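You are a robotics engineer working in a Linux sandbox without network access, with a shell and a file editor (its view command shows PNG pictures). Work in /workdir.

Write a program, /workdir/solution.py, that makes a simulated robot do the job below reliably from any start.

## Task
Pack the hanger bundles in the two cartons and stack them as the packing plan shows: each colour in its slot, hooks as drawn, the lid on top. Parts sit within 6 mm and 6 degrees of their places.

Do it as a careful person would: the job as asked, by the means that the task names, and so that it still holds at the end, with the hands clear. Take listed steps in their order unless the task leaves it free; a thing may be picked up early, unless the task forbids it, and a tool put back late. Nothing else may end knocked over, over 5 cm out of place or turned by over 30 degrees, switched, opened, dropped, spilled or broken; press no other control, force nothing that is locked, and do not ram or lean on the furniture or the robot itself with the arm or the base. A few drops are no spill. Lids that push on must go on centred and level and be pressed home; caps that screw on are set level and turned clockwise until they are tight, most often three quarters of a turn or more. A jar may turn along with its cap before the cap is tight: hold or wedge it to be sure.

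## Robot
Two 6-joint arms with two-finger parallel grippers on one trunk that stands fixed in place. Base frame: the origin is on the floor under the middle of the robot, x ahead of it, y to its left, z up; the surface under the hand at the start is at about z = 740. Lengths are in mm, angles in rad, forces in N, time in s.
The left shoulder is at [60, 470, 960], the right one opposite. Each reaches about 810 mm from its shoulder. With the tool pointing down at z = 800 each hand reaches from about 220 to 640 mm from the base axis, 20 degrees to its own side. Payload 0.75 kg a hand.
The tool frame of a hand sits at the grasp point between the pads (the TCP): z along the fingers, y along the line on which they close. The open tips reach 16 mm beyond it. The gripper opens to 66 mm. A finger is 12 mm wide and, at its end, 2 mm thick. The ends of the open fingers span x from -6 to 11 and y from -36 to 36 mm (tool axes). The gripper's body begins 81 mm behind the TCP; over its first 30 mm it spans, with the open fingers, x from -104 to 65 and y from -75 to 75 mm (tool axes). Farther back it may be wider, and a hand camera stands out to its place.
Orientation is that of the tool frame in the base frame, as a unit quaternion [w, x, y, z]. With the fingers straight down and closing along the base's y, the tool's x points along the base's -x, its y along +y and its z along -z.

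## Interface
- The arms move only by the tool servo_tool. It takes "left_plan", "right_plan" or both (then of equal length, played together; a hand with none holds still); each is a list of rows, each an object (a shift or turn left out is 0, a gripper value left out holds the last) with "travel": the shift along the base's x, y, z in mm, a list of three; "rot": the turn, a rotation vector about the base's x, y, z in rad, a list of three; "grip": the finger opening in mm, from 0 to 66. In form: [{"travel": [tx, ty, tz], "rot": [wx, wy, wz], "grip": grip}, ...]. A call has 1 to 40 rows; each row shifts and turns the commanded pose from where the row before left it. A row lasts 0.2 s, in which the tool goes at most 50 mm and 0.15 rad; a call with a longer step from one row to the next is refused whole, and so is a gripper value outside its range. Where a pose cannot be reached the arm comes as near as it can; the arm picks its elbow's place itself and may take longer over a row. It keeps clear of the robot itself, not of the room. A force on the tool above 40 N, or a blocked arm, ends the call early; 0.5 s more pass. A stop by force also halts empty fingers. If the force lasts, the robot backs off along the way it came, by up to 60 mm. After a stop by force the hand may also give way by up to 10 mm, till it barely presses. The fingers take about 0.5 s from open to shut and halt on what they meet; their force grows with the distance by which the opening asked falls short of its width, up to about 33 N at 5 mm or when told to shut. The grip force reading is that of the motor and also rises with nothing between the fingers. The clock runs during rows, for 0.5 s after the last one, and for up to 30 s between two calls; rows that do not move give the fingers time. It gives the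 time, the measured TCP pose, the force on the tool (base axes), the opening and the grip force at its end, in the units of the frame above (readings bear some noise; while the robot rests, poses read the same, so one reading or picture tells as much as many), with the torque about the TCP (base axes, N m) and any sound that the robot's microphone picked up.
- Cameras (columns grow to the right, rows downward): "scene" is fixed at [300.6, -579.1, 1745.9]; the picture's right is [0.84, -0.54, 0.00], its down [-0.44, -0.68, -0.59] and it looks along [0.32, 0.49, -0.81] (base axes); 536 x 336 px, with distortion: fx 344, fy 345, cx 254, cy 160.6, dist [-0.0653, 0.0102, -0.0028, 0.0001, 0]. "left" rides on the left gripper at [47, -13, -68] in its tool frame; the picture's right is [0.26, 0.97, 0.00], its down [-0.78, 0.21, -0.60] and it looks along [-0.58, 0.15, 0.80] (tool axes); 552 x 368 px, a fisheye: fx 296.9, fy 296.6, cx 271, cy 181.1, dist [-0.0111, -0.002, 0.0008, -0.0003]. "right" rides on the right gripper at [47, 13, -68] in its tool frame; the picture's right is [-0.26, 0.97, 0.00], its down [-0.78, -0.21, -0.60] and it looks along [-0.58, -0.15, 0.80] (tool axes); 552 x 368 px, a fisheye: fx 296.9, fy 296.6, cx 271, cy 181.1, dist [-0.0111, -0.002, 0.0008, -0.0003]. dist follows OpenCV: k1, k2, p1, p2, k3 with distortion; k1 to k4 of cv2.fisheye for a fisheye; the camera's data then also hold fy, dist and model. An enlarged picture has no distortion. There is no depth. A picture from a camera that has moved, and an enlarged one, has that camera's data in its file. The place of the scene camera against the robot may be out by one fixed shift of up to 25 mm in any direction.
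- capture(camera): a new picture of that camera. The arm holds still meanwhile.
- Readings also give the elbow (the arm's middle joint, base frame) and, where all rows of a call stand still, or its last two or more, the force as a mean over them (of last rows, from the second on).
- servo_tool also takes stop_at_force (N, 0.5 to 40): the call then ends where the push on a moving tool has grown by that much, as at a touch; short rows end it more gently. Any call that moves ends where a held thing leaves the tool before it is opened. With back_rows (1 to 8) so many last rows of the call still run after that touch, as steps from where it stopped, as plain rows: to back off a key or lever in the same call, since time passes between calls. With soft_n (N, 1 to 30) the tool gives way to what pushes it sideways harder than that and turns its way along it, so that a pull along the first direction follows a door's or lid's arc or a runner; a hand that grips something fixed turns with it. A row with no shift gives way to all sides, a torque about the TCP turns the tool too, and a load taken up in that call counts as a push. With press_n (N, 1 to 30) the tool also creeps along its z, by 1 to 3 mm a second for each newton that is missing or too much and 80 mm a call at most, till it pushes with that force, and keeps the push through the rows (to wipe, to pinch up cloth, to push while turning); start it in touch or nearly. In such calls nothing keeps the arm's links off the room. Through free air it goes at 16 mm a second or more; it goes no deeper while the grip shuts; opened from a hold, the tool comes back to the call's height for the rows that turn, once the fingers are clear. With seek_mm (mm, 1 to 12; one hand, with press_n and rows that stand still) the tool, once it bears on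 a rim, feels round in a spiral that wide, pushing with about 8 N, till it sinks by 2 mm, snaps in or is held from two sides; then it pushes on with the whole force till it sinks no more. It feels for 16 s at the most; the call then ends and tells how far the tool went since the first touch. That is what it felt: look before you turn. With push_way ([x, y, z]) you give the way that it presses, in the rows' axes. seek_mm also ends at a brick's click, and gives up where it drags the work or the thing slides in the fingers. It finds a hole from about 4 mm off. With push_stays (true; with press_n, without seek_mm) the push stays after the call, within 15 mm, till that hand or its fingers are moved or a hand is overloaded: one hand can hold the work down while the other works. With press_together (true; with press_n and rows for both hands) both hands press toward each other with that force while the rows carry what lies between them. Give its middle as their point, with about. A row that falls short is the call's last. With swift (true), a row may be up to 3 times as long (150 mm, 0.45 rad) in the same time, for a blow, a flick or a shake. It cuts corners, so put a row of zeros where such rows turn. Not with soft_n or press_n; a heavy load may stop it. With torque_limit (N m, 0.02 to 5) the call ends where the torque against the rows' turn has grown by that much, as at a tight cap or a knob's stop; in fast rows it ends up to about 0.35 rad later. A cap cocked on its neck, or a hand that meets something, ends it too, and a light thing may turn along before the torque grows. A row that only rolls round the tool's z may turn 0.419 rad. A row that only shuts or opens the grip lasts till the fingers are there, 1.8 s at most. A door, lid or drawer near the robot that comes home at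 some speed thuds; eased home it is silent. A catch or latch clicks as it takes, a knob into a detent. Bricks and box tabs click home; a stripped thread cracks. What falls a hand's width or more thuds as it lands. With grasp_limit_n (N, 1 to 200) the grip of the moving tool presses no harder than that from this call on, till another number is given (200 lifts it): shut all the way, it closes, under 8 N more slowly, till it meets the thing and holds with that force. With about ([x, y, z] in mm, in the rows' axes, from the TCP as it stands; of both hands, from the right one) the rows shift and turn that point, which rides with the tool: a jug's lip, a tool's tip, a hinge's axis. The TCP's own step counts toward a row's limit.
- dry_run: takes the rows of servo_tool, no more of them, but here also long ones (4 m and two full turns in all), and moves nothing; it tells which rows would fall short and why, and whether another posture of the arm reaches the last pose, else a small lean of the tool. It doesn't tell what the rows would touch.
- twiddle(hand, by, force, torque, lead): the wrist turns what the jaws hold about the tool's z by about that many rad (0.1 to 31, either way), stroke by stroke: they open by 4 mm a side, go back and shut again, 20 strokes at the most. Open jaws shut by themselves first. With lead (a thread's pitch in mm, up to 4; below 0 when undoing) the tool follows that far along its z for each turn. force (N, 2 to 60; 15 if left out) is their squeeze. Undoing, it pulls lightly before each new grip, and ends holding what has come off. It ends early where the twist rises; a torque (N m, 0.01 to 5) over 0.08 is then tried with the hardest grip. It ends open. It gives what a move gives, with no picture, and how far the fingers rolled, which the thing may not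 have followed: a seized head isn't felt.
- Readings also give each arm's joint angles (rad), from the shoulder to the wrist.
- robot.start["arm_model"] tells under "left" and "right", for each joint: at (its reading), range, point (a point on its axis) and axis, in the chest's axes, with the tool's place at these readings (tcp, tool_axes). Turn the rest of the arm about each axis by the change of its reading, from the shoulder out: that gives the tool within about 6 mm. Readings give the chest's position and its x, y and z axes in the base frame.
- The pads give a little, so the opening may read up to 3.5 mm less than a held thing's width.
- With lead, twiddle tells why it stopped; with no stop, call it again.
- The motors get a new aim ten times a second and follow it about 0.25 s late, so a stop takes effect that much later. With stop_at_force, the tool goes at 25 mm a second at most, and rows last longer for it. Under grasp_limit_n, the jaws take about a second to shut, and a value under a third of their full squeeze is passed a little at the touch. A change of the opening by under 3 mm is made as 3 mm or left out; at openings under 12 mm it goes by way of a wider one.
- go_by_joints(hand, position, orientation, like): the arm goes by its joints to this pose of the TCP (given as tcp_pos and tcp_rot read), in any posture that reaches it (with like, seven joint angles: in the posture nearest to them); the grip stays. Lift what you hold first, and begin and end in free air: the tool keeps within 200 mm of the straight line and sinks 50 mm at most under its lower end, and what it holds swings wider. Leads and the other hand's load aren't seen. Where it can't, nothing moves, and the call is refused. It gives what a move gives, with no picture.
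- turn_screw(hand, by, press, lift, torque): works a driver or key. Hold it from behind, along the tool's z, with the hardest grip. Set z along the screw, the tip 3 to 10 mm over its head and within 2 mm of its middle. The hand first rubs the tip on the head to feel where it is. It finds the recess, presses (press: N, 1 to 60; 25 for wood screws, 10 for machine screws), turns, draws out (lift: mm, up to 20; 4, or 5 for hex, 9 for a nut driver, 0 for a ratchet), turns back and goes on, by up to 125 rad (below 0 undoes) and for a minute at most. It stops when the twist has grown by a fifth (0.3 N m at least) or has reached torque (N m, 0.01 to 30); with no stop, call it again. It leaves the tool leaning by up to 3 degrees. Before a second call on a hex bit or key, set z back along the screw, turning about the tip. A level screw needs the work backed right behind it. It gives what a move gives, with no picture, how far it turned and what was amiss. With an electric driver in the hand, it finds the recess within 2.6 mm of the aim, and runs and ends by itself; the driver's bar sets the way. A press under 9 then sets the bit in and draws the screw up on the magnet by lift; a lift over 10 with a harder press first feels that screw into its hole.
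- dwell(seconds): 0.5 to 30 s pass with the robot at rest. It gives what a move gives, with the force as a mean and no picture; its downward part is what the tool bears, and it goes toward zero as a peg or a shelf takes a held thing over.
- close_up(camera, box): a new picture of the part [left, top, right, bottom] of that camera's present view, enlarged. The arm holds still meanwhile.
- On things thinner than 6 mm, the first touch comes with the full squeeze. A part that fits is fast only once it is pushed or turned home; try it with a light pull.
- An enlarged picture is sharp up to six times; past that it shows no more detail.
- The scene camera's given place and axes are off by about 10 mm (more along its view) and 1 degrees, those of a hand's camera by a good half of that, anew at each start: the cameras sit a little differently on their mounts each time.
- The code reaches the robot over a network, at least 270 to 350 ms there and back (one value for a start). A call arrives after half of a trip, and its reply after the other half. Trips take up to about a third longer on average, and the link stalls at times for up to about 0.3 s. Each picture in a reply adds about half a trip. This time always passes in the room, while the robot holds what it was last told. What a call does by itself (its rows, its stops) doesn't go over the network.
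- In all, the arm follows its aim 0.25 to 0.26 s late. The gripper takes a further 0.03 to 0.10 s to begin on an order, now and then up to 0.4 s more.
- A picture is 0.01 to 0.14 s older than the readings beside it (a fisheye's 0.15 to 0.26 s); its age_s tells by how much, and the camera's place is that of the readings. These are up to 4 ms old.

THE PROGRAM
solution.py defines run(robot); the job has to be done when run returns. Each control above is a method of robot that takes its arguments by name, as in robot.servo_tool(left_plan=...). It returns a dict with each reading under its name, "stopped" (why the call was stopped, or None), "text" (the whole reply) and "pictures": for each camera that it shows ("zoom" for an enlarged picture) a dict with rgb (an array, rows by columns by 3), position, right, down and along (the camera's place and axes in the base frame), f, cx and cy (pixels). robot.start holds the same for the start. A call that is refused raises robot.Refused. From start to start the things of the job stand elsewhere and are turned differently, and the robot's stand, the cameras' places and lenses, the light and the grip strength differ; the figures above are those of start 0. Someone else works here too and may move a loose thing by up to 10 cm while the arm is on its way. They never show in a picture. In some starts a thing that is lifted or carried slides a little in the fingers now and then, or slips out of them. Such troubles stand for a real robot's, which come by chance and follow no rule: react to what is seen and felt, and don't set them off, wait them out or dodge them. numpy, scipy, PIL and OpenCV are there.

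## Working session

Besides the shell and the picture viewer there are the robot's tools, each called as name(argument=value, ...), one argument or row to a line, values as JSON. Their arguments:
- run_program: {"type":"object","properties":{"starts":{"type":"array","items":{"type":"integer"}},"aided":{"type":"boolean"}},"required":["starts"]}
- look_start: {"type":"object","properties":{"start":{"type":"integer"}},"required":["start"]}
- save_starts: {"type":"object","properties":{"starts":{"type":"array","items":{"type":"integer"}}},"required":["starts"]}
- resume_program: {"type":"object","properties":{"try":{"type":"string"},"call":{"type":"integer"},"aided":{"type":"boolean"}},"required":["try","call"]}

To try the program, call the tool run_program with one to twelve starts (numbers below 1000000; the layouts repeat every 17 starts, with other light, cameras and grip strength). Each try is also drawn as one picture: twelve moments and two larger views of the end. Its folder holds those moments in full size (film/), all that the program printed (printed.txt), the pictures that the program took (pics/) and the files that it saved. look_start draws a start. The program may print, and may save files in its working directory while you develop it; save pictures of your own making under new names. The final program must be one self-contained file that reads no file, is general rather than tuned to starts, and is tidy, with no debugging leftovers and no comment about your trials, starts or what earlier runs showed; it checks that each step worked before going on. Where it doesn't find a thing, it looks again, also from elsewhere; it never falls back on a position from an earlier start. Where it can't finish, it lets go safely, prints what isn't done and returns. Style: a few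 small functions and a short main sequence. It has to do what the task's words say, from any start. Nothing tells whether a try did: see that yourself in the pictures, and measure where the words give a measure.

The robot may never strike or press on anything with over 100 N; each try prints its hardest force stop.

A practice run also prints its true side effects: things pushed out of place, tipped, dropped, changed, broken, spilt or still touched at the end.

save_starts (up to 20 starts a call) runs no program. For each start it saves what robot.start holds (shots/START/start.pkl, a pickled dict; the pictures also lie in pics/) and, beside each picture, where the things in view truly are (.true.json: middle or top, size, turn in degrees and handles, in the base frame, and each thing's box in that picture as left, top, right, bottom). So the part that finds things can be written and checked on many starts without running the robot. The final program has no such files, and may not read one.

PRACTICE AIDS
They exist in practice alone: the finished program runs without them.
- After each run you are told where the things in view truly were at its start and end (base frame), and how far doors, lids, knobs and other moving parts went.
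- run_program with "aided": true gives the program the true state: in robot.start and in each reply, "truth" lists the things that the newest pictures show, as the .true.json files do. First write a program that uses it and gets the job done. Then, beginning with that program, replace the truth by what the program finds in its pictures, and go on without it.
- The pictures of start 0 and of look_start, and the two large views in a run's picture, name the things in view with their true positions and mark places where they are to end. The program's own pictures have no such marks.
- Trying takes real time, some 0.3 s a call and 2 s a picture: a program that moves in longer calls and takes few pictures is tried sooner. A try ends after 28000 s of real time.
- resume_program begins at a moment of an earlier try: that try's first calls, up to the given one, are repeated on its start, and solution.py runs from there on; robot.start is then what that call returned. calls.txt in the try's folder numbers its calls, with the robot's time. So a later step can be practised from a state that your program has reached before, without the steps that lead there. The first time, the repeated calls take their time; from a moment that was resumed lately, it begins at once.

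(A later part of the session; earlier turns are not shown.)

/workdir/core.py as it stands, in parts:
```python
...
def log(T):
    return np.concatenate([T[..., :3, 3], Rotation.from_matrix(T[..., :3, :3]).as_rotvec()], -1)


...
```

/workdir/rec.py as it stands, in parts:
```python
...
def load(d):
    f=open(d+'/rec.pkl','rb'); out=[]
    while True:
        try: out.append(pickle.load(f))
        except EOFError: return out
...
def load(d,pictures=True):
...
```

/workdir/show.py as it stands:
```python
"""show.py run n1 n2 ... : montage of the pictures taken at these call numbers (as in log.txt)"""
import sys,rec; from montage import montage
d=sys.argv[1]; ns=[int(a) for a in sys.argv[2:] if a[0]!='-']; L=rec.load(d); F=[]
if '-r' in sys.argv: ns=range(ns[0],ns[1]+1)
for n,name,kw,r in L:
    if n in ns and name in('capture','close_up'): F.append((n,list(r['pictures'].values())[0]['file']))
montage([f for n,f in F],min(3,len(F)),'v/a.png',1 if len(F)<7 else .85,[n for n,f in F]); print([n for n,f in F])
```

```bash
cd /workdir
grep -E "BAD|SURVEY|!!|TROUBLE|DONE|spoilt|  in |down19|over w|bundle:" runs/018_start36/log.txt | cut -c1-175 | sed 's/ from \[.*\] to / /; s/ f \[.*\] err/ err/; s/ at \[.*-> / /' | head -130
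```

```text
 69  173 SURVEY views [16, 14] worst 1.9 bad 0 plan True hooks {0: 26} cpu 23
 90  204   down19 [-0.0 -0.1 1.1 0.1 0.1 0.1] w 4.5 err [1.7 -0.4 -1.1] yaw 0.2 tilt 0/0.1 low 740/741
 94  207 gold bundle: right tilt 28 roll 0 GOAL [381.  45. 791.  91.] aside 0
106  231   over w 14.0 err [-0.1 -0.2 0.3] yaw 0.6 tilt 1/0.8 low 906/906
113  242   down19 [-0.2 -0.0 0.5 0.1 0.1 0.1] w 14.0 err [-0.7 0.0 -0.0] yaw 0.1 tilt 0/0.2 low 791/791
114  242   in 86/78 68/75 85/86 89/82
118  247 gold bundle: right tilt 28 roll 0 GOAL [356.  45. 791.  91.] aside 0
128  262   over w 13.6 err [0.4 -0.4 0.7] yaw -0.1 tilt 1/0.2 low 910/911
135  272   down19 [-1.5 0.7 -0.7 0.1 0.3 0.3] w 13.6 err [-0.5 -0.2 0.1] yaw -0.2 tilt 0/0.4 low 789/790
136  272   in 83/87 87/94 83/95 93/97
140  277 white bundle: right tilt 20 roll 0 GOAL [332.  45. 791.  91.] aside 0
150  298   over w 13.6 unlisted?
150  298   spoilt
156  308   !! STANDS19 [1.2 -8.1 11.8 -0.8 -0.9 -0.8] w 13.6 f [1.0, -5.1, 10.8] unlisted?
156  308   !! NOT IN 95/93 77/85 81/96
163  318   over w 13.6 unlisted?
171  328   down19 [0.0 0.9 -0.2 0.1 -0.0 -0.2] w 13.6 f [0.8, 2.8, 1.4] unlisted?
172  328   in !25/6 92/86 99/96
176  333 white bundle: right tilt 20 roll 0 GOAL [308.  45. 791.  91.] aside 0
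186  354   over w 13.3 err [0.8 -0.7 0.5] yaw 0.0 tilt 0/0.5 low 909/909
191  362   down19 [0.1 -0.9 0.1 -0.1 0.3 0.1] w 13.3 err [-0.5 -0.3 0.6] yaw -0.1 tilt 0/0.3 low 790/791
192  362   in 94/92 84/82 95/96 99/96
196  367 pink bundle: right tilt 20 roll 0 GOAL [283.  45. 791.  91.] aside 0
206  388   over w 13.6 err [0.1 0.2 -0.7] yaw 0.1 tilt 0/0.1 low 909/909
212  397   !! STANDS19 [3.7 -2.2 10.6 -0.4 -1.2 -0.4] w 12.9 err [0.3 -0.2 2.8] yaw -0.6 tilt 3/1.2 low 798/800
212  397   !! NOT IN 92/82 78/83 96/98
219  412   over w 12.9 err [-1.9 0.1 1.6] yaw -0.6 tilt 2/1.2 low 906/907
228  423   down19 [-0.5 -0.0 1.1 -0.1 0.1 0.1] w 12.9 err [-2.3 0.1 0.8] yaw -0.0 tilt 0/0.1 low 792/792
229  423   in !38/90(w12.9) 96/99 99/95
233  428 blue bundle: right tilt 20 roll 0 GOAL [259.  45. 791.  91.] aside 0
243  449   over w 13.6 err [-0.2 0.7 -0.4] yaw 0.1 tilt 1/0.8 low 906/907
249  458   down19 [0.1 -0.3 -0.4 -0.1 0.4 -0.3] w 13.6 err [-0.5 0.1 -0.1] yaw 0.4 tilt 1/0.4 low 789/790
250  458   in 97/93 67/77 76/85 96/93
254  464 blue bundle: right tilt 10 roll 0 GOAL [235.  45. 791.  91.] aside 0
264  484   over w 13.6 err [-0.0 0.9 -0.1] yaw 0.4 tilt 1/0.4 low 910/910
264  484   spoilt
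270  493   down19 [0.0 -0.6 0.7 0.1 0.2 -0.1] w 13.6 err [0.5 0.8 -0.1] yaw -0.0 tilt 1/0.2 low 791/791
271  493   in 93/52 72/89 83/87 95/90
286  522   near |r -upp 0.16/20! v[3.6] |s -upp 0.19/135!! v[6.2] |l -upp 0.21/145!!! v[10.8]
286  522 !!! RECOVER the upper carton is not seen where it should be widths [65.5, 30.1]
287  523 !!! lose upper carton
316  563   down19 [1.2 -1.2 0.6 -0.0 -0.0 0.3] w 4.5 err [0.8 -1.5 0.4] yaw -0.2 tilt 0/0.1 low 740/740
345  606   down19 [0.6 0.6 1.3 0.1 -0.3 0.0] w 4.5 err [0.6 0.2 0.9] yaw -0.1 tilt 0/0.3 low 884/883
352  620 white bundle: left tilt 35 roll 0 GOAL [381.  48. 935.  91.] aside 0
362  643   !! SLID 93/85 !85/79(w14.0) err [-0.6 -0.4 -0.5] yaw 0.1 tilt 0/0.2 low 1052/1053
367  653   over w 14.0 err [-0.6 -1.1 0.1] yaw 0.8 tilt 0/0.7 low 1052/1052
373  662   !! STANDS19 [-4.1 -2.9 13.3 -0.7 1.4 0.4] w 13.3 err [1.3 0.0 2.6] yaw -0.3 tilt 1/1.6 low 950/946
373  662   !! NOT IN 97/86
382  678   over w 13.3 err [1.5 0.0 2.5] yaw 0.2 tilt 2/3.0 low 1041/1039
391  690   down19 [0.3 -0.2 -2.2 0.0 -0.1 0.0] w 13.3 err [1.9 0.1 3.1] yaw 0.1 tilt 1/0.1 low 933/932
392  690   in !40/81(w13.3) 94/86 97/82
396  695 pink bundle: left tilt 28 roll 0 GOAL [356.  47. 935.  91.] aside 24
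406  718   over w 14.0 err [-0.1 -0.2 0.4] yaw 0.3 tilt 0/0.2 low 1054/1054
406  718   spoilt
416  732   down19 [-1.2 0.1 3.7 -0.1 0.5 0.1] w 14.0 err [0.6 -0.5 0.0] yaw 0.2 tilt 1/0.6 low 937/938
417  732   in 93/90 85/85 96/96 96/91
421  736 pink bundle: left tilt 28 roll 0 GOAL [332.  47. 935.  91.] aside 0
431  759   over w 14.0 err [0.4 -0.6 0.0] yaw 0.0 tilt 0/0.5 low 1050/1051
437  768   down19 [-0.4 0.3 1.8 -0.2 0.1 -0.3] w 14.0 err [0.8 -0.4 -0.2] yaw 0.4 tilt 1/0.3 low 936/937
438  768   in 97/92 85/84 97/98 98/92
442  774 gold bundle: left tilt 28 roll 0 GOAL [308.  47. 935.  91.] aside 0
452  791   over w 14.3 err [-0.0 -0.4 0.1] yaw -0.1 tilt 0/0.2 low 1054/1055
459  800   down19 [0.1 -0.6 2.7 -0.2 0.1 0.1] w 14.3 err [0.4 -0.2 0.1] yaw -0.0 tilt 1/0.4 low 937/937
460  800   in 92/87 81/83 93/89 97/96
464  806 gold bundle: left tilt 20 roll 0 GOAL [283.  47. 935.  91.] aside 0
474  828   over w 13.6 err [-0.4 0.3 -0.1] yaw -0.2 tilt 0/0.4 low 1053/1053
480  837   down19 [0.7 0.4 -1.3 0.2 -0.2 0.1] w 13.6 err [-0.1 -0.2 0.1] yaw 0.1 tilt 0/0.2 low 932/933
481  837   in 75/89 57/72 91/92 96/97
485  842 blue bundle: left tilt 20 roll 0 GOAL [259.  46. 935.  91.] aside 0
495  864   over w 13.6 err [-0.4 -0.3 0.5] yaw 0.2 tilt 0/0.1 low 1053/1053
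495  864   spoilt
501  873   down19 [-0.5 0.7 2.1 0.0 0.1 0.3] w 13.6 err [0.7 -0.6 -0.2] yaw 0.1 tilt 0/0.1 low 936/937
502  873   in 91/89 78/81 91/98 97/85
506  878 white bundle: left tilt 20 roll 0 GOAL [234.  47. 935.  91.] aside 0
513  890   !! SLID !96/90(w13.6) err [0.0 0.3 0.4] yaw 0.4 tilt 0/0.5 low 811/811
520  907   over w 14.0 err [-1.1 0.0 0.2] yaw 0.6 tilt 0/1.1 low 1054/1053
529  918   down19 [-0.9 -0.1 3.3 -0.1 0.3 -0.1] w 14.0 err [-1.2 -0.2 0.7] yaw 0.2 tilt 1/0.3 low 938/937
530  918   in !87/92(w14.0) 92/95 95/94
552  952   down19 [-0.7 -0.4 0.8 -0.5 0.3 0.0] w 12.9 err [0.2 0.1 0.4] yaw 0.1 tilt 0/0.7 low 1014/1012
557  960 DONE
```

```bash
cd /workdir && cat > lg.sh <<'E'
#!/bin/bash
# lg.sh run from to : compact log
awk -v a=${2:-0} -v b=${3:-99999} '$1+0>=a && $1+0<=b' $1/log.txt | sed 's/ at \[.*-> / /; s/  */ /g; s/ aside 0//; s/ roll 0//' | cut -c1-${4:-190}
E
chmod +x lg.sh; grep -n "blue bundle:" runs/018_start12/log.txt | cut -c1-120; grep -E "after [0-9]+ calls" runs/018_start12/log.txt | cut -c1-100 | head -12
```

```text
58: 95  222 blue bundle: right tilt 35 roll 0 at [ 5. -0.] from [ 407. -241.] -> GOAL [402.  64. 791. -91.] aside -24
67:124  270 blue bundle: right tilt 35 roll 0 at [ 5. -0.] from [ 292. -224.] -> GOAL [378.  65. 791. -91.] aside 0
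152:366  652 blue bundle: left tilt 35 roll 0 at [-5.  0.] from [389. 409.] -> GOAL [378.  60. 935. -90.] aside 0
124  270   after 4 calls err [0.7 -0.6 0.6] yaw 0.6 tilt 0/0.0 low 753/753
182  360   after 4 calls err [1.7 -0.9 0.5] yaw -0.5 tilt 0/0.0 low 753/753
223  425   after 8 calls err [2.3 0.1 1.0] yaw -0.7 tilt 0/0.0 low 753/752
245  453   after 5 calls err [-0.9 -0.3 0.5] yaw 0.4 tilt 0/0.0 low 753/753
267  485   after 4 calls err [-1.2 23.8 0.4] yaw 0.3 tilt 0/0.0 low 753/753
289  521   after 4 calls err [-0.9 0.0 0.5] yaw -0.5 tilt 0/0.0 low 753/753
315  558   after 4 calls err [1.0 0.2 0.6] yaw 0.5 tilt 0/0.0 low 753/753
366  652   after 4 calls err [0.4 -1.5 0.6] yaw -0.2 tilt 0/0.0 low 897/897
391  694   after 4 calls err [-0.1 5.0 42.5] yaw -8.8 tilt 17/0.0 low 940/897
498  870   after 4 calls err [3.0 -1.3 0.5] yaw 0.9 tilt 0/0.0 low 744/744
604 1038   after 4 calls err [1.1 -0.1 0.5] yaw -0.0 tilt 0/0.0 low 744/744
708 1204   after 4 calls err [-0.2 -1.0 0.5] yaw -0.0 tilt 0/0.0 low 744/744
```

```bash
cd /workdir && ./lg.sh runs/018_start12 366 420; grep -h -B1 -A12 "^182 " runs/018_start12/log.txt | head -0; python3 show.py runs/018_start12 377 391 -r
```

```text
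366 652 after 4 calls err [0.4 -1.5 0.6] yaw -0.2 tilt 0/0.0 low 897/897
366 652 blue bundle: left tilt 35 GOAL [378. 60. 935. -90.]
373 665 !! SLID !17/22(w14.9) err [0.1 0.9 -4.9] yaw 0.0 tilt 1/0.5 low 879/885
380 680 over |l +upp 0.95/94 v[12.8 1.2] |s +upp 0.98/242 +blu 0.69/142 v[2.2 0.7] |r +upp 0.94/171 +blu 0.58/107 v[1.2 0.6]
380 680 blue moved [2.8 1.2 -6.7 0.4 0.4 0.1] err [-2.1 -0.7 1.6] yaw -0.6 tilt 1/0.7 low 1048/1047
380 680 upper moved [0.0 -0.2 0.1 0.0 -0.0 -0.4] err [0.1 -0.2 -0.0] yaw 0.2 tilt 0/0.0 low 884/884
380 680 over w 14.9 err [-2.1 -0.7 1.6] yaw -0.6 tilt 1/0.7 low 1048/1047
386 688 down19 from [0.5 0.6 0.3] to [0.1 -0.3 0.9 0.2 -0.2 -0.0] w 14.9 f [9.8, -8.5, 0.9] err [-2.0 -0.5 1.6] yaw 0.3 tilt 1/0.3 low 935/936
387 688 in 59/92 58/92 96/94
391 694 after 4 calls err [-0.1 5.0 42.5] yaw -8.8 tilt 17/0.0 low 940/897
391 694 gold bundle: left tilt 28 GOAL [353. 59. 935. -90.] aside -24
400 712 !! SLID 91/78 !82/46 err [-0.8 -0.7 -0.0] yaw -0.1 tilt 1/0.4 low 1053/1053
405 724 over |l +upp 1.00/116 v[12.8 0.9] |s +upp 0.90/254 +gol 0.54/98 v[2.5 0.6] |r +upp 0.94/227 +gol 0.56/102 v[0.8 0.5]
405 724 gold moved [1.5 1.7 -0.2 0.9 0.1 0.2] err [-0.5 -1.3 0.2] yaw -0.3 tilt 1/1.3 low 1053/1053
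405 724 upper moved [-0.2 0.0 -0.0 0.0 0.0 0.1] err [0.3 -0.2 -0.0] yaw 0.1 tilt 0/0.0 low 884/884
405 724 over w 13.5 err [-0.5 -1.3 0.2] yaw -0.3 tilt 1/1.3 low 1053/1053
405 724 spoilt
411 731 !! SLID !33/22 err [-2.4 -3.6 0.8] yaw -1.6 tilt 4/0.1 low 959/960
411 731 !! NOT IN
418 745 over |l +upp 0.98/117 v[12.9 0.9] |s +upp 0.90/253 +gol 0.53/101 v[2.4 0.6] |r +upp 1.00/209 +gol 0.41/68 v[1.3 0.5]
418 745 gold moved [-1.1 -7.2 -0.5 -3.3 0.5 -2.1] err [-0.2 -1.1 2.4] yaw -0.2 tilt 4/3.4 low 1050/1049
418 745 upper moved [-0.1 0.4 -0.1 -0.0 -0.0 -0.1] err [0.5 -0.6 0.1] yaw 0.3 tilt 0/0.0 low 884/884
418 745 over w 13.4 err [-0.2 -1.1 2.4] yaw -0.2 tilt 4/3.4 low 1050/1049
[377, 379, 384, 387, 391]
```

View /workdir/v/a.png

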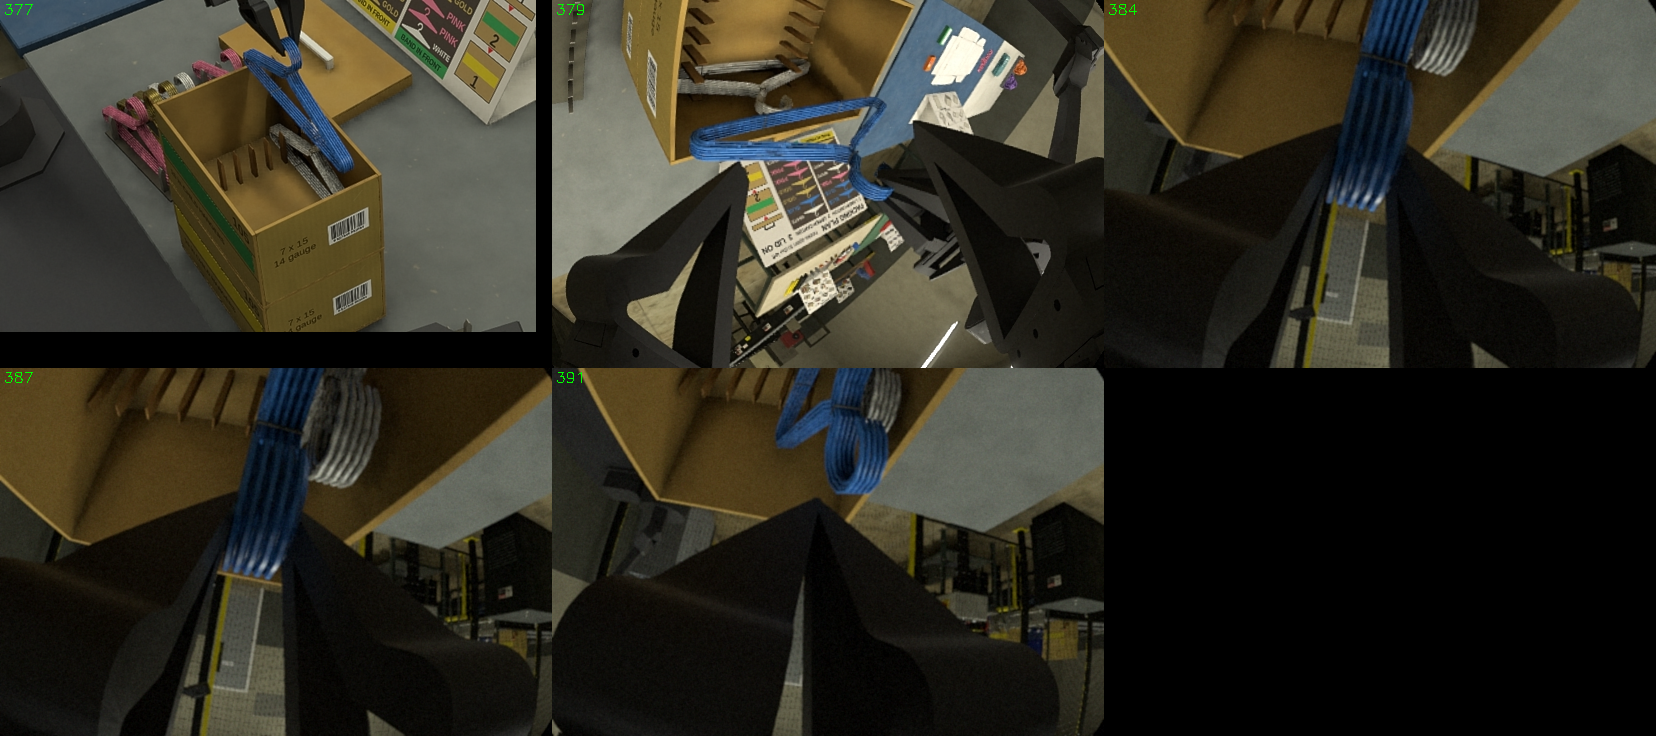

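```bash
cd /workdir && cat > t49.py <<'E'
import rec,sys
d,col,a,b=sys.argv[1],sys.argv[2],int(sys.argv[3]),int(sys.argv[4])
for n,name,kw,r in rec.load(d):
    if a<=n<=b and name!='note':
        h=[k[:-5] for k in kw if k.endswith('_plan')]; h=h[0] if h else None
        T=[(t['centre'],t['yaw'],t['tilt'],t['foot_top_z']) for t in r.get('truth',[]) if col in t['name'] and (len(sys.argv)<6 or t['centre'][2]>float(sys.argv[5]))]
        print(n,name[:5],r.get('clock'),*( [len(kw[h+'_plan']),kw[h+'_plan'][0].get('grip'),r[h+'_tcp_pos'],r[h+'_width'],r[h+'_grasp_force'],r[h+'_force']] if h else []),T,(r.get('text') or '')[-150:] if r.get('stopped') else '')
E
python3 t49.py runs/018_start12 blue 385 391 900;python3 t49.py runs/018_start12 blue 368 373 700 | cut -c1-250; python3 t49.py runs/017_start37 gold 212 216 | cut -c1-220; grep -n "^60[1-9]\|^61" runs/017_start34/log.txt | head -5 | cut -c1-170
```

```text
385 servo 687.0 3 None [374.4, 68.4, 1068.2] 14.9 31.7 [10.4, -8.0, 1.4] [([374.0, 62.0, 1012.0], -90.0, 1, [947.0, 1078.0])] 
386 servo 688.5 3 None [373.0, 68.1, 1056.6] 14.9 31.7 [9.8, -8.5, 0.9] [([373.0, 61.0, 1001.0], -90.0, 1, [935.0, 1066.0])] 
387 captu None [([373.0, 61.0, 1001.0], -91.0, 1, [935.0, 1066.0])] 
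388 servo 691.2 1 22.0 [372.3, 67.9, 1055.4] 21.8 0.0 [2.5, -1.0, 0.5] [([370.0, 61.0, 1000.0], -90.0, 1, [934.0, 1065.0])] 
389 servo 693.0 5 None [372.2, 103.9, 1107.8] 21.9 0.0 [-0.2, -1.2, -4.8] [([379.0, 61.0, 1005.0], -99.0, 17, [938.0, 1073.0])] 
390 servo 694.3 1 0.0 [371.5, 104.7, 1110.7] 0.0 24.9 [-1.4, -1.0, -4.1] [([379.0, 59.0, 1003.0], -99.0, 17, [940.0, 1067.0])] 
391 captu None [([379.0, 59.0, 1003.0], -99.0, 17, [940.0, 1067.0])] 
368 servo 658.7 5 None [383.0, 418.4, 872.2] 27.0 0.1 [1.6, 0.6, 3.9] [([373.0, 58.0, 817.0], -91.0, 0, [753.0, 880.0]), ([396.0, 59.0, 817.0], -90.0, 0, [753.0, 880.0]), ([386.0, 410.0, 808.0], -84.0, 0, [744.0, 871.0])] 
369 servo 659.9 2 20.0 [384.1, 411.3, 862.2] 20.0 0.0 [2.0, 2.3, 4.1] [([373.0, 58.0, 817.0], -91.0, 0, [753.0, 880.0]), ([396.0, 59.0, 817.0], -90.0, 0, [753.0, 880.0]), ([386.0, 410.0, 808.0], -84.0, 0, [744.0, 871.0])] 
370 servo 661.2 1 0.0 [384.0, 410.7, 861.4] 13.3 32.1 [-1.0, 1.2, 3.9] [([373.0, 58.0, 817.0], -91.0, 0, [753.0, 880.0]), ([396.0, 59.0, 817.0], -90.0, 0, [753.0, 880.0]), ([386.0, 410.0, 808.0], -84.0, 1, [744.0, 872.0])] 
371 captu None [([373.0, 58.0, 817.0], -91.0, 0, [753.0, 880.0]), ([396.0, 59.0, 817.0], -90.0, 0, [753.0, 880.0]), ([386.0, 410.0, 808.0], -84.0, 1, [744.0, 872.0])] 
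372 servo 664.6 9 None [382.3, 414.1, 1001.4] 14.9 31.8 [-0.1, -0.5, -7.7] [([373.0, 58.0, 817.0], -91.0, 0, [753.0, 880.0]), ([396.0, 59.0, 817.0], -90.0, 0, [753.0, 880.0]), ([385.0, 410.0, 944.0], -84.0, 1, [879.0, 1009.0])] 
373 captu None [([373.0, 58.0, 817.0], -91.0, 0, [753.0, 880.0]), ([396.0, 59.0, 817.0], -90.0, 0, [753.0, 880.0]), ([385.0, 410.0, 944.0], -84.0, 1, [879.0, 1009.0])] 
212 servo 473.2 3 None [352.2, -321.3, 895.9] 15.0 23.1 [0.5, 0.3, 2.2] [([382.0, 6.0, 849.0], 93.0, 18, [749.0, 949.0]), ([318.0, 327.0, 808.0], -100.0, 0, [744.0, 871.0]), ([290.0, 332.0, 808.0], 80.0, 0, [744.0, 871.0
213 servo 474.7 3 None [351.9, -321.3, 883.1] 15.0 23.0 [-1.4, -0.6, 3.7] [([382.0, 6.0, 849.0], 93.0, 18, [749.0, 949.0]), ([318.0, 327.0, 808.0], -100.0, 0, [744.0, 871.0]), ([290.0, 332.0, 808.0], 80.0, 0, [744.0, 871
214 servo 475.9 1 22.0 [351.7, -321.5, 881.7] 21.8 0.0 [-1.8, -0.7, 0.7] [([382.0, 6.0, 849.0], 93.0, 18, [749.0, 949.0]), ([318.0, 327.0, 808.0], -100.0, 0, [744.0, 871.0]), ([290.0, 332.0, 808.0], 80.0, 0, [744.0, 871.
215 servo 477.8 5 None [351.9, -340.5, 936.5] 21.8 0.1 [1.2, 0.7, -9.4] [([382.0, 6.0, 849.0], 93.0, 18, [749.0, 949.0]), ([318.0, 327.0, 808.0], -100.0, 0, [744.0, 871.0]), ([290.0, 332.0, 808.0], 80.0, 0, [744.0, 871.0
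216 captu None [([382.0, 6.0, 849.0], 93.0, 18, [749.0, 949.0]), ([318.0, 327.0, 808.0], -100.0, 0, [744.0, 871.0]), ([290.0, 332.0, 808.0], 80.0, 0, [744.0, 871.0]), ([358.0, -341.0, 870.0], 95.0, 6, [803.0, 938.0])] 
250:601 1064   over |l v[8.0] |s +pin 0.85/204 v[7.8]
251:601 1064       pink  moved [-1.3 -0.2 0.4 0.0 0.5 -0.9] err [2.1 -0.6 -6.7] yaw 0.7 tilt 1/0.8 low 879/888
252:601 1064   over w 15.0 err [2.1 -0.6 -6.7] yaw 0.7 tilt 1/0.8 low 879/888
253:608 1078 !!! believed [ 413.6  405.3  750.5 -101.7   -0.9    0.9] lies [([414.0, 407.0, 808.0], -101.0, 0, [744.0, 871.0])]
254:608 1078 pink bundle: left tilt 28 roll 0 at [-4.  0.] from [406. 410.] -> GOAL [373.  73. 935. -92.] aside -24
```

```bash
cd /workdir && grep -E "BAD|SURVEY|!!|TROUBLE|DONE|spoilt" runs/018_start23/log.txt | cut -c1-200 | sed 's/ from \[.*\] to / /; s/ at \[.*-> / /'; grep -E "!!|spoilt" runs/018_start12/log.txt | awk '$1<366' | cut -c1-170;  python3 - <<'E'
import rec
for d in('runs/018_start23',):
  for n,name,kw,r in rec.load(d):
    if r and r.get('stopped'): print(n,r['stopped'][:90])
E
```

```text
 57  144 SURVEY views [15, 10] worst 1.4 bad 0 plan True hooks {0: 23} cpu 15
 65  166   before |l v[2.1] |s -low 0.20/61! v[3.6] |r -low 0.19/75!! v[6.2] |r -low 0.20/71!!! v[10.8]
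 65  166 !!! RECOVER the lower carton is not seen where it should be widths [30.0, 66.1]
 65  166 !!! lose lower carton
165  301   spoilt
169  307   !! SLID 86/75 81/92 !19/75(w12.9) err [2.4 -1.1 2.4] yaw 0.1 tilt 0/0.4 low 817/815
169  307   !! NOT IN
270  452   !! SLID !14/50(w14.8) err [-2.1 -0.1 -4.4] yaw 0.4 tilt 2/1.0 low 800/808
279  469   spoilt
286  478   !! STANDS19 [-7.8 1.8 12.4 0.5 1.8 -0.4] w 14.8 f [4.6, 9.4, 10.8] err [4.1 -1.7 0.3] yaw 0.1 tilt 4/1.8 low 795/801
286  478   !! NOT IN 69/96 57/95
324  531 !!! ASIDE the right arm was stopped: stopped in row 4 (right hand): the force on the tool passed its limit at 40 N (the readings are from after the stop); the commanded pose is now the measur
347  565 !!! RECOVER the right arm was stopped: stopped in row 4 (right hand): the force on the tool passed its limit at 40 N (the readings are from after the stop); the commanded pose is now the meas
412  673   spoilt
498  807   !! SLID 92/97 !10/81(w12.9) err [-6.0 0.2 3.0] yaw 0.3 tilt 4/0.2 low 1050/1055
503  818   spoilt
509  826   !! STANDS19 [-3.3 5.0 6.4 0.9 -0.6 0.6] w 12.9 f [5.9, 5.7, 14.1] err [4.3 -3.2 3.5] yaw -0.7 tilt 6/1.1 low 932/940
509  826   !! NOT IN 95/95
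579  930 DONE
 49  130     |r -car 0.09/31!! +car 0.89/42 +rac 0.55/478
 51  137     |r -car 0.02/7!!! +car 0.90/116 +pac 0.98/98 +rac 0.70/449
 51  137 !!! lose carton
105  242   !! SLID 94/81 !-2/22(w12.9) err [2.5 -3.2 5.1] yaw 0.8 tilt 2/0.2 low 914/910
131  282   !! SLID !35/-11(w13.0) err [2.6 -0.6 3.6] yaw -0.8 tilt 0/0.6 low 886/882
145  305   !! STANDS19 from [1.0 0.9 1.3] to [-1.4 1.0 17.7 0.3 0.4 -0.0] w 13.0 f [-2.9, -4.5, 4.2] err [0.8 1.1 -0.3] yaw -1.4 tilt 2/0.5 low 807/808
145  305   !! NOT IN 90/93 91/97
160  329   !! STANDS19 from [0.8 0.3 1.7] to [-4.5 3.2 14.4 0.4 1.3 -0.6] w 12.8 f [0.8, -0.5, 12.8] err [-0.8 -1.1 1.2] yaw 0.1 tilt 1/1.3 low 804/804
160  329   !! NOT IN !44/67(w12.7) 92/97
192  375   spoilt
198  385   !! STANDS19 from [0.5 0.6 0.3] to [-7.0 0.9 11.8 0.6 1.4 0.1] w 13.5 f [0.1, 1.6, 8.0] err [5.5 -1.2 -0.1] yaw -0.2 tilt 4/1.6 low 793/801
198  385   !! NOT IN 89/95 83/92 90/97
300  538   spoilt
324 stopped in row 4 (right hand): the force on the tool passed its limit at 40 N (the reading
326 stopped in row 5 (right hand): the force on the tool passed its limit at 40 N (the reading
```

```bash
cd /workdir && ./lg.sh runs/018_start23 312 350 200;  python3 t49.py runs/018_start23 gold 318 330 2000 | cut -c1-120; python3 show.py runs/018_start23 305 335 -r
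```

```text
313 516 before |r -upp 0.58/70 v[3.6] |s +upp 0.93/328 v[1.2]
313 516 upper moved [-1.1 -0.3 0.4 0.0 -0.0 0.0] err [1.6 0.8 -0.1] yaw 0.4 tilt 0/0.0 low 740/740
318 523 near |r +upp 0.65/53 v[1.5]
318 523 upper moved [-0.4 0.6 0.2 -0.1 0.0 0.3] err [2.0 -0.3 -0.3] yaw 0.1 tilt 0/0.1 low 740/740
323 528 held |r v[12.0] |s +upp 0.90/289 v[1.5]
323 528 upper moved [3.4 1.7 1.8 0.7 -1.2 -0.4] err [-0.3 0.3 2.2] yaw -0.2 tilt 2/1.8 low 750/749
324 531 !!! ASIDE the right arm was stopped: stopped in row 4 (right hand): the force on the tool passed its limit at 40 N (the readings are from after the stop); the commanded pose is now the measure
333 550 over |r v[12.0] |s +upp 0.97/347 v[2.6] |l +upp 0.95/295 v[1.2]
333 550 upper moved [1.4 9.8 -1.2 4.7 -0.0 0.1] err [-0.6 1.3 -0.6] yaw -0.4 tilt 4/4.1 low 740/741
343 562 down19 from [0.6 0.2 2.4] to [-1.0 0.4 4.4 0.2 0.3 0.3] w 4.6 f [-2.0, -1.3, 1.2] err [-0.3 1.9 -0.4] yaw 0.1 tilt 0/0.4 low 743/743
347 565 after |r +upp 0.68/88 v[2.0] |s +upp 0.98/352 v[1.1]
347 565 upper moved [0.9 -0.4 0.1 -0.0 -0.0 0.1] err [-0.5 2.5 -0.1] yaw 0.3 tilt 0/0.0 low 740/740
347 565 !!! RECOVER the right arm was stopped: stopped in row 4 (right hand): the force on the tool passed its limit at 40 N (the readings are from after the stop); the commanded pose is now the measu
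347 565 upper carton: right tilt 32 GOAL [405. 100. 883. -95.]
350 569 before |r -upp 0.59/30 v[2.1] |s +upp 0.97/346 v[0.9]
350 569 upper moved [-0.2 0.1 -0.1 0.0 0.0 -0.0] err [-0.3 2.4 -0.1] yaw 0.3 tilt 0/0.0 low 740/740
318 captu None [] 
319 servo 525.2 4 30.0 [798.9, -366.0, 889.0] 30.0 0.1 [-18.6, 0.0, 2.5] [] 
320 servo 526.4 1 0.0 [799.1, -366.0, 888.8] 4.6 33.3 [-7.1, -0.8, 2.5] [] 
321 servo 527.9 3 None [797.2, -365.2, 901.5] 4.6 33.0 [4.0, -0.5, -7.9] [] 
322 captu None [] 
323 close None [] 
324 servo 530.9 23 None [790.5, -349.1, 897.2] 4.6 32.7 [-19.9, -2.8, 0.3] []  row 4 (right hand): the force on the tool
325 servo 532.1 2 None [790.5, -349.0, 906.9] 4.6 33.1 [-6.2, -0.7, -5.0] [] 
326 servo 533.9 17 None [782.0, -340.2, 898.5] 4.6 33.4 [-18.8, -2.5, -1.7] []  row 5 (right hand): the force on the too
327 servo 535.1 2 None [782.9, -339.8, 909.4] 4.6 33.2 [-6.0, -0.6, -4.5] [] 
328 servo 539.4 16 None [610.4, -310.0, 889.5] 4.6 32.9 [12.2, 6.4, -4.3] [] 
329 captu None [] 
330 close None [] 
[306, 310, 312, 313, 318, 322, 323, 329, 330, 332]
```

View /workdir/v/a.png

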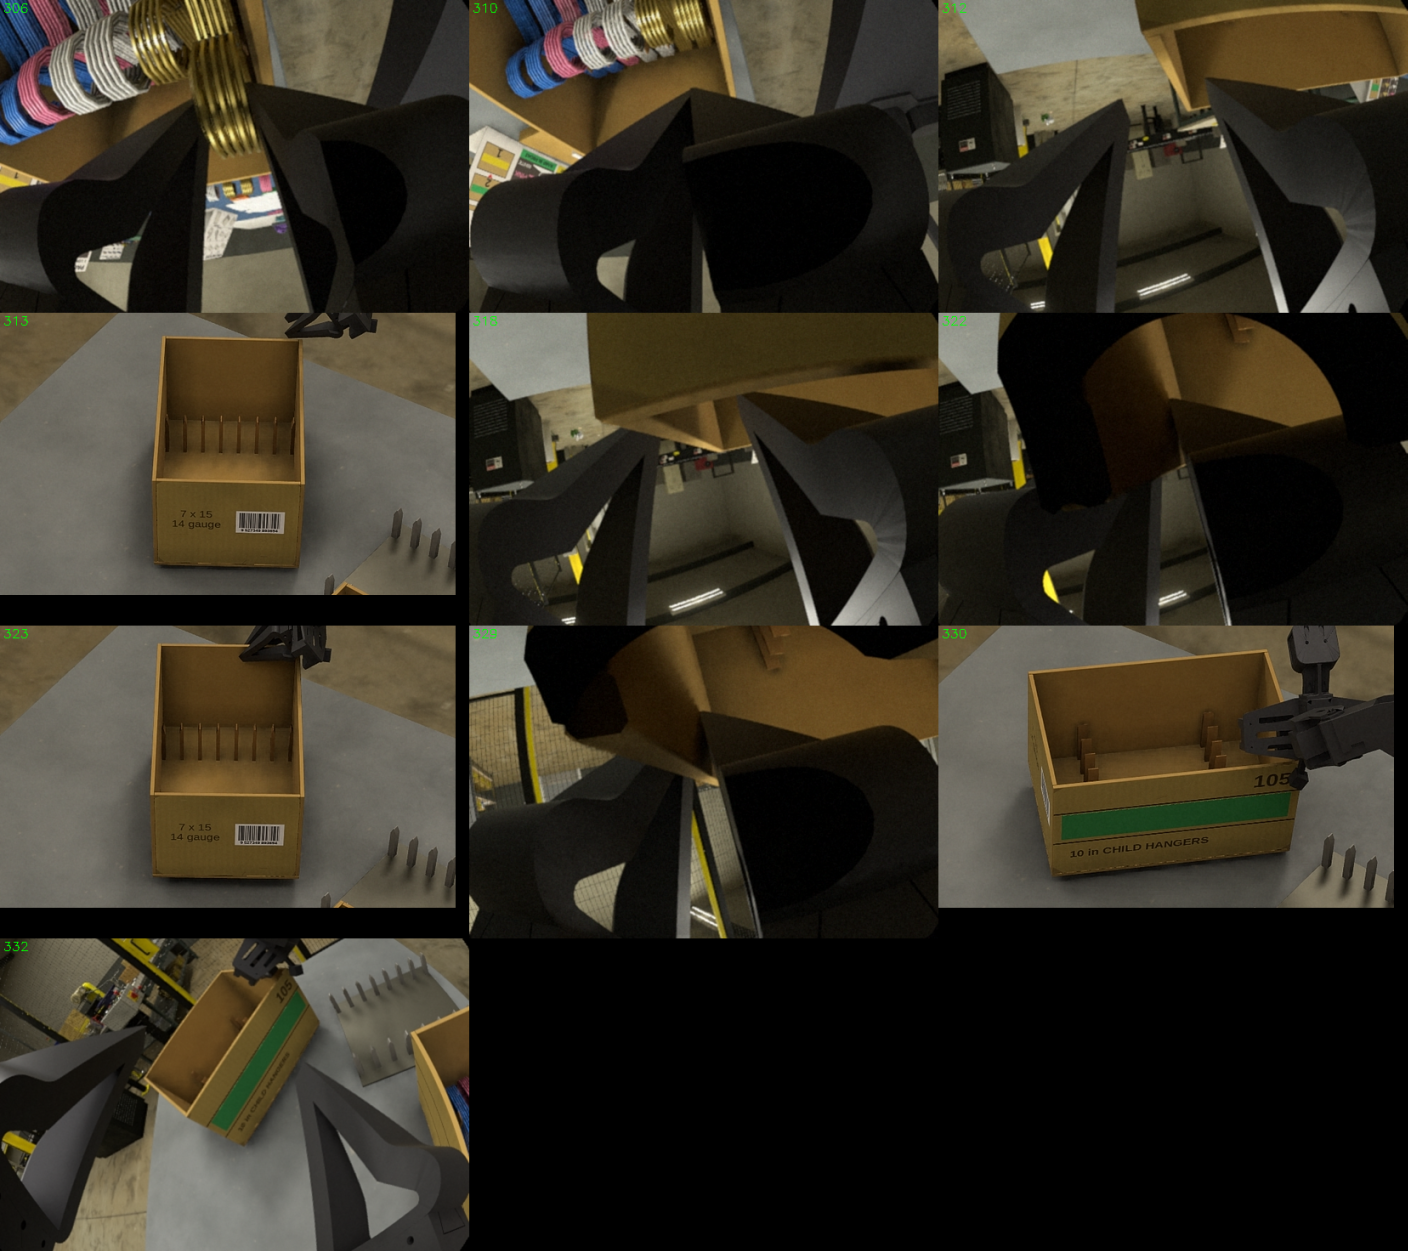

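```bash
cd /workdir && grep -E "try rack|lose" runs/018_start37/log.txt | cut -c1-130 | head -40; python3 show.py runs/018_start37 1 12 -r
```

```text
  4    6     try rack [408.7 332.2 740.   80.8]  +rac 0.50/323
  4    6     try rack [ 358.3 -295.9  740.    95.6]  +rac 0.71/546
[3, 4, 6, 8, 10, 12]
```

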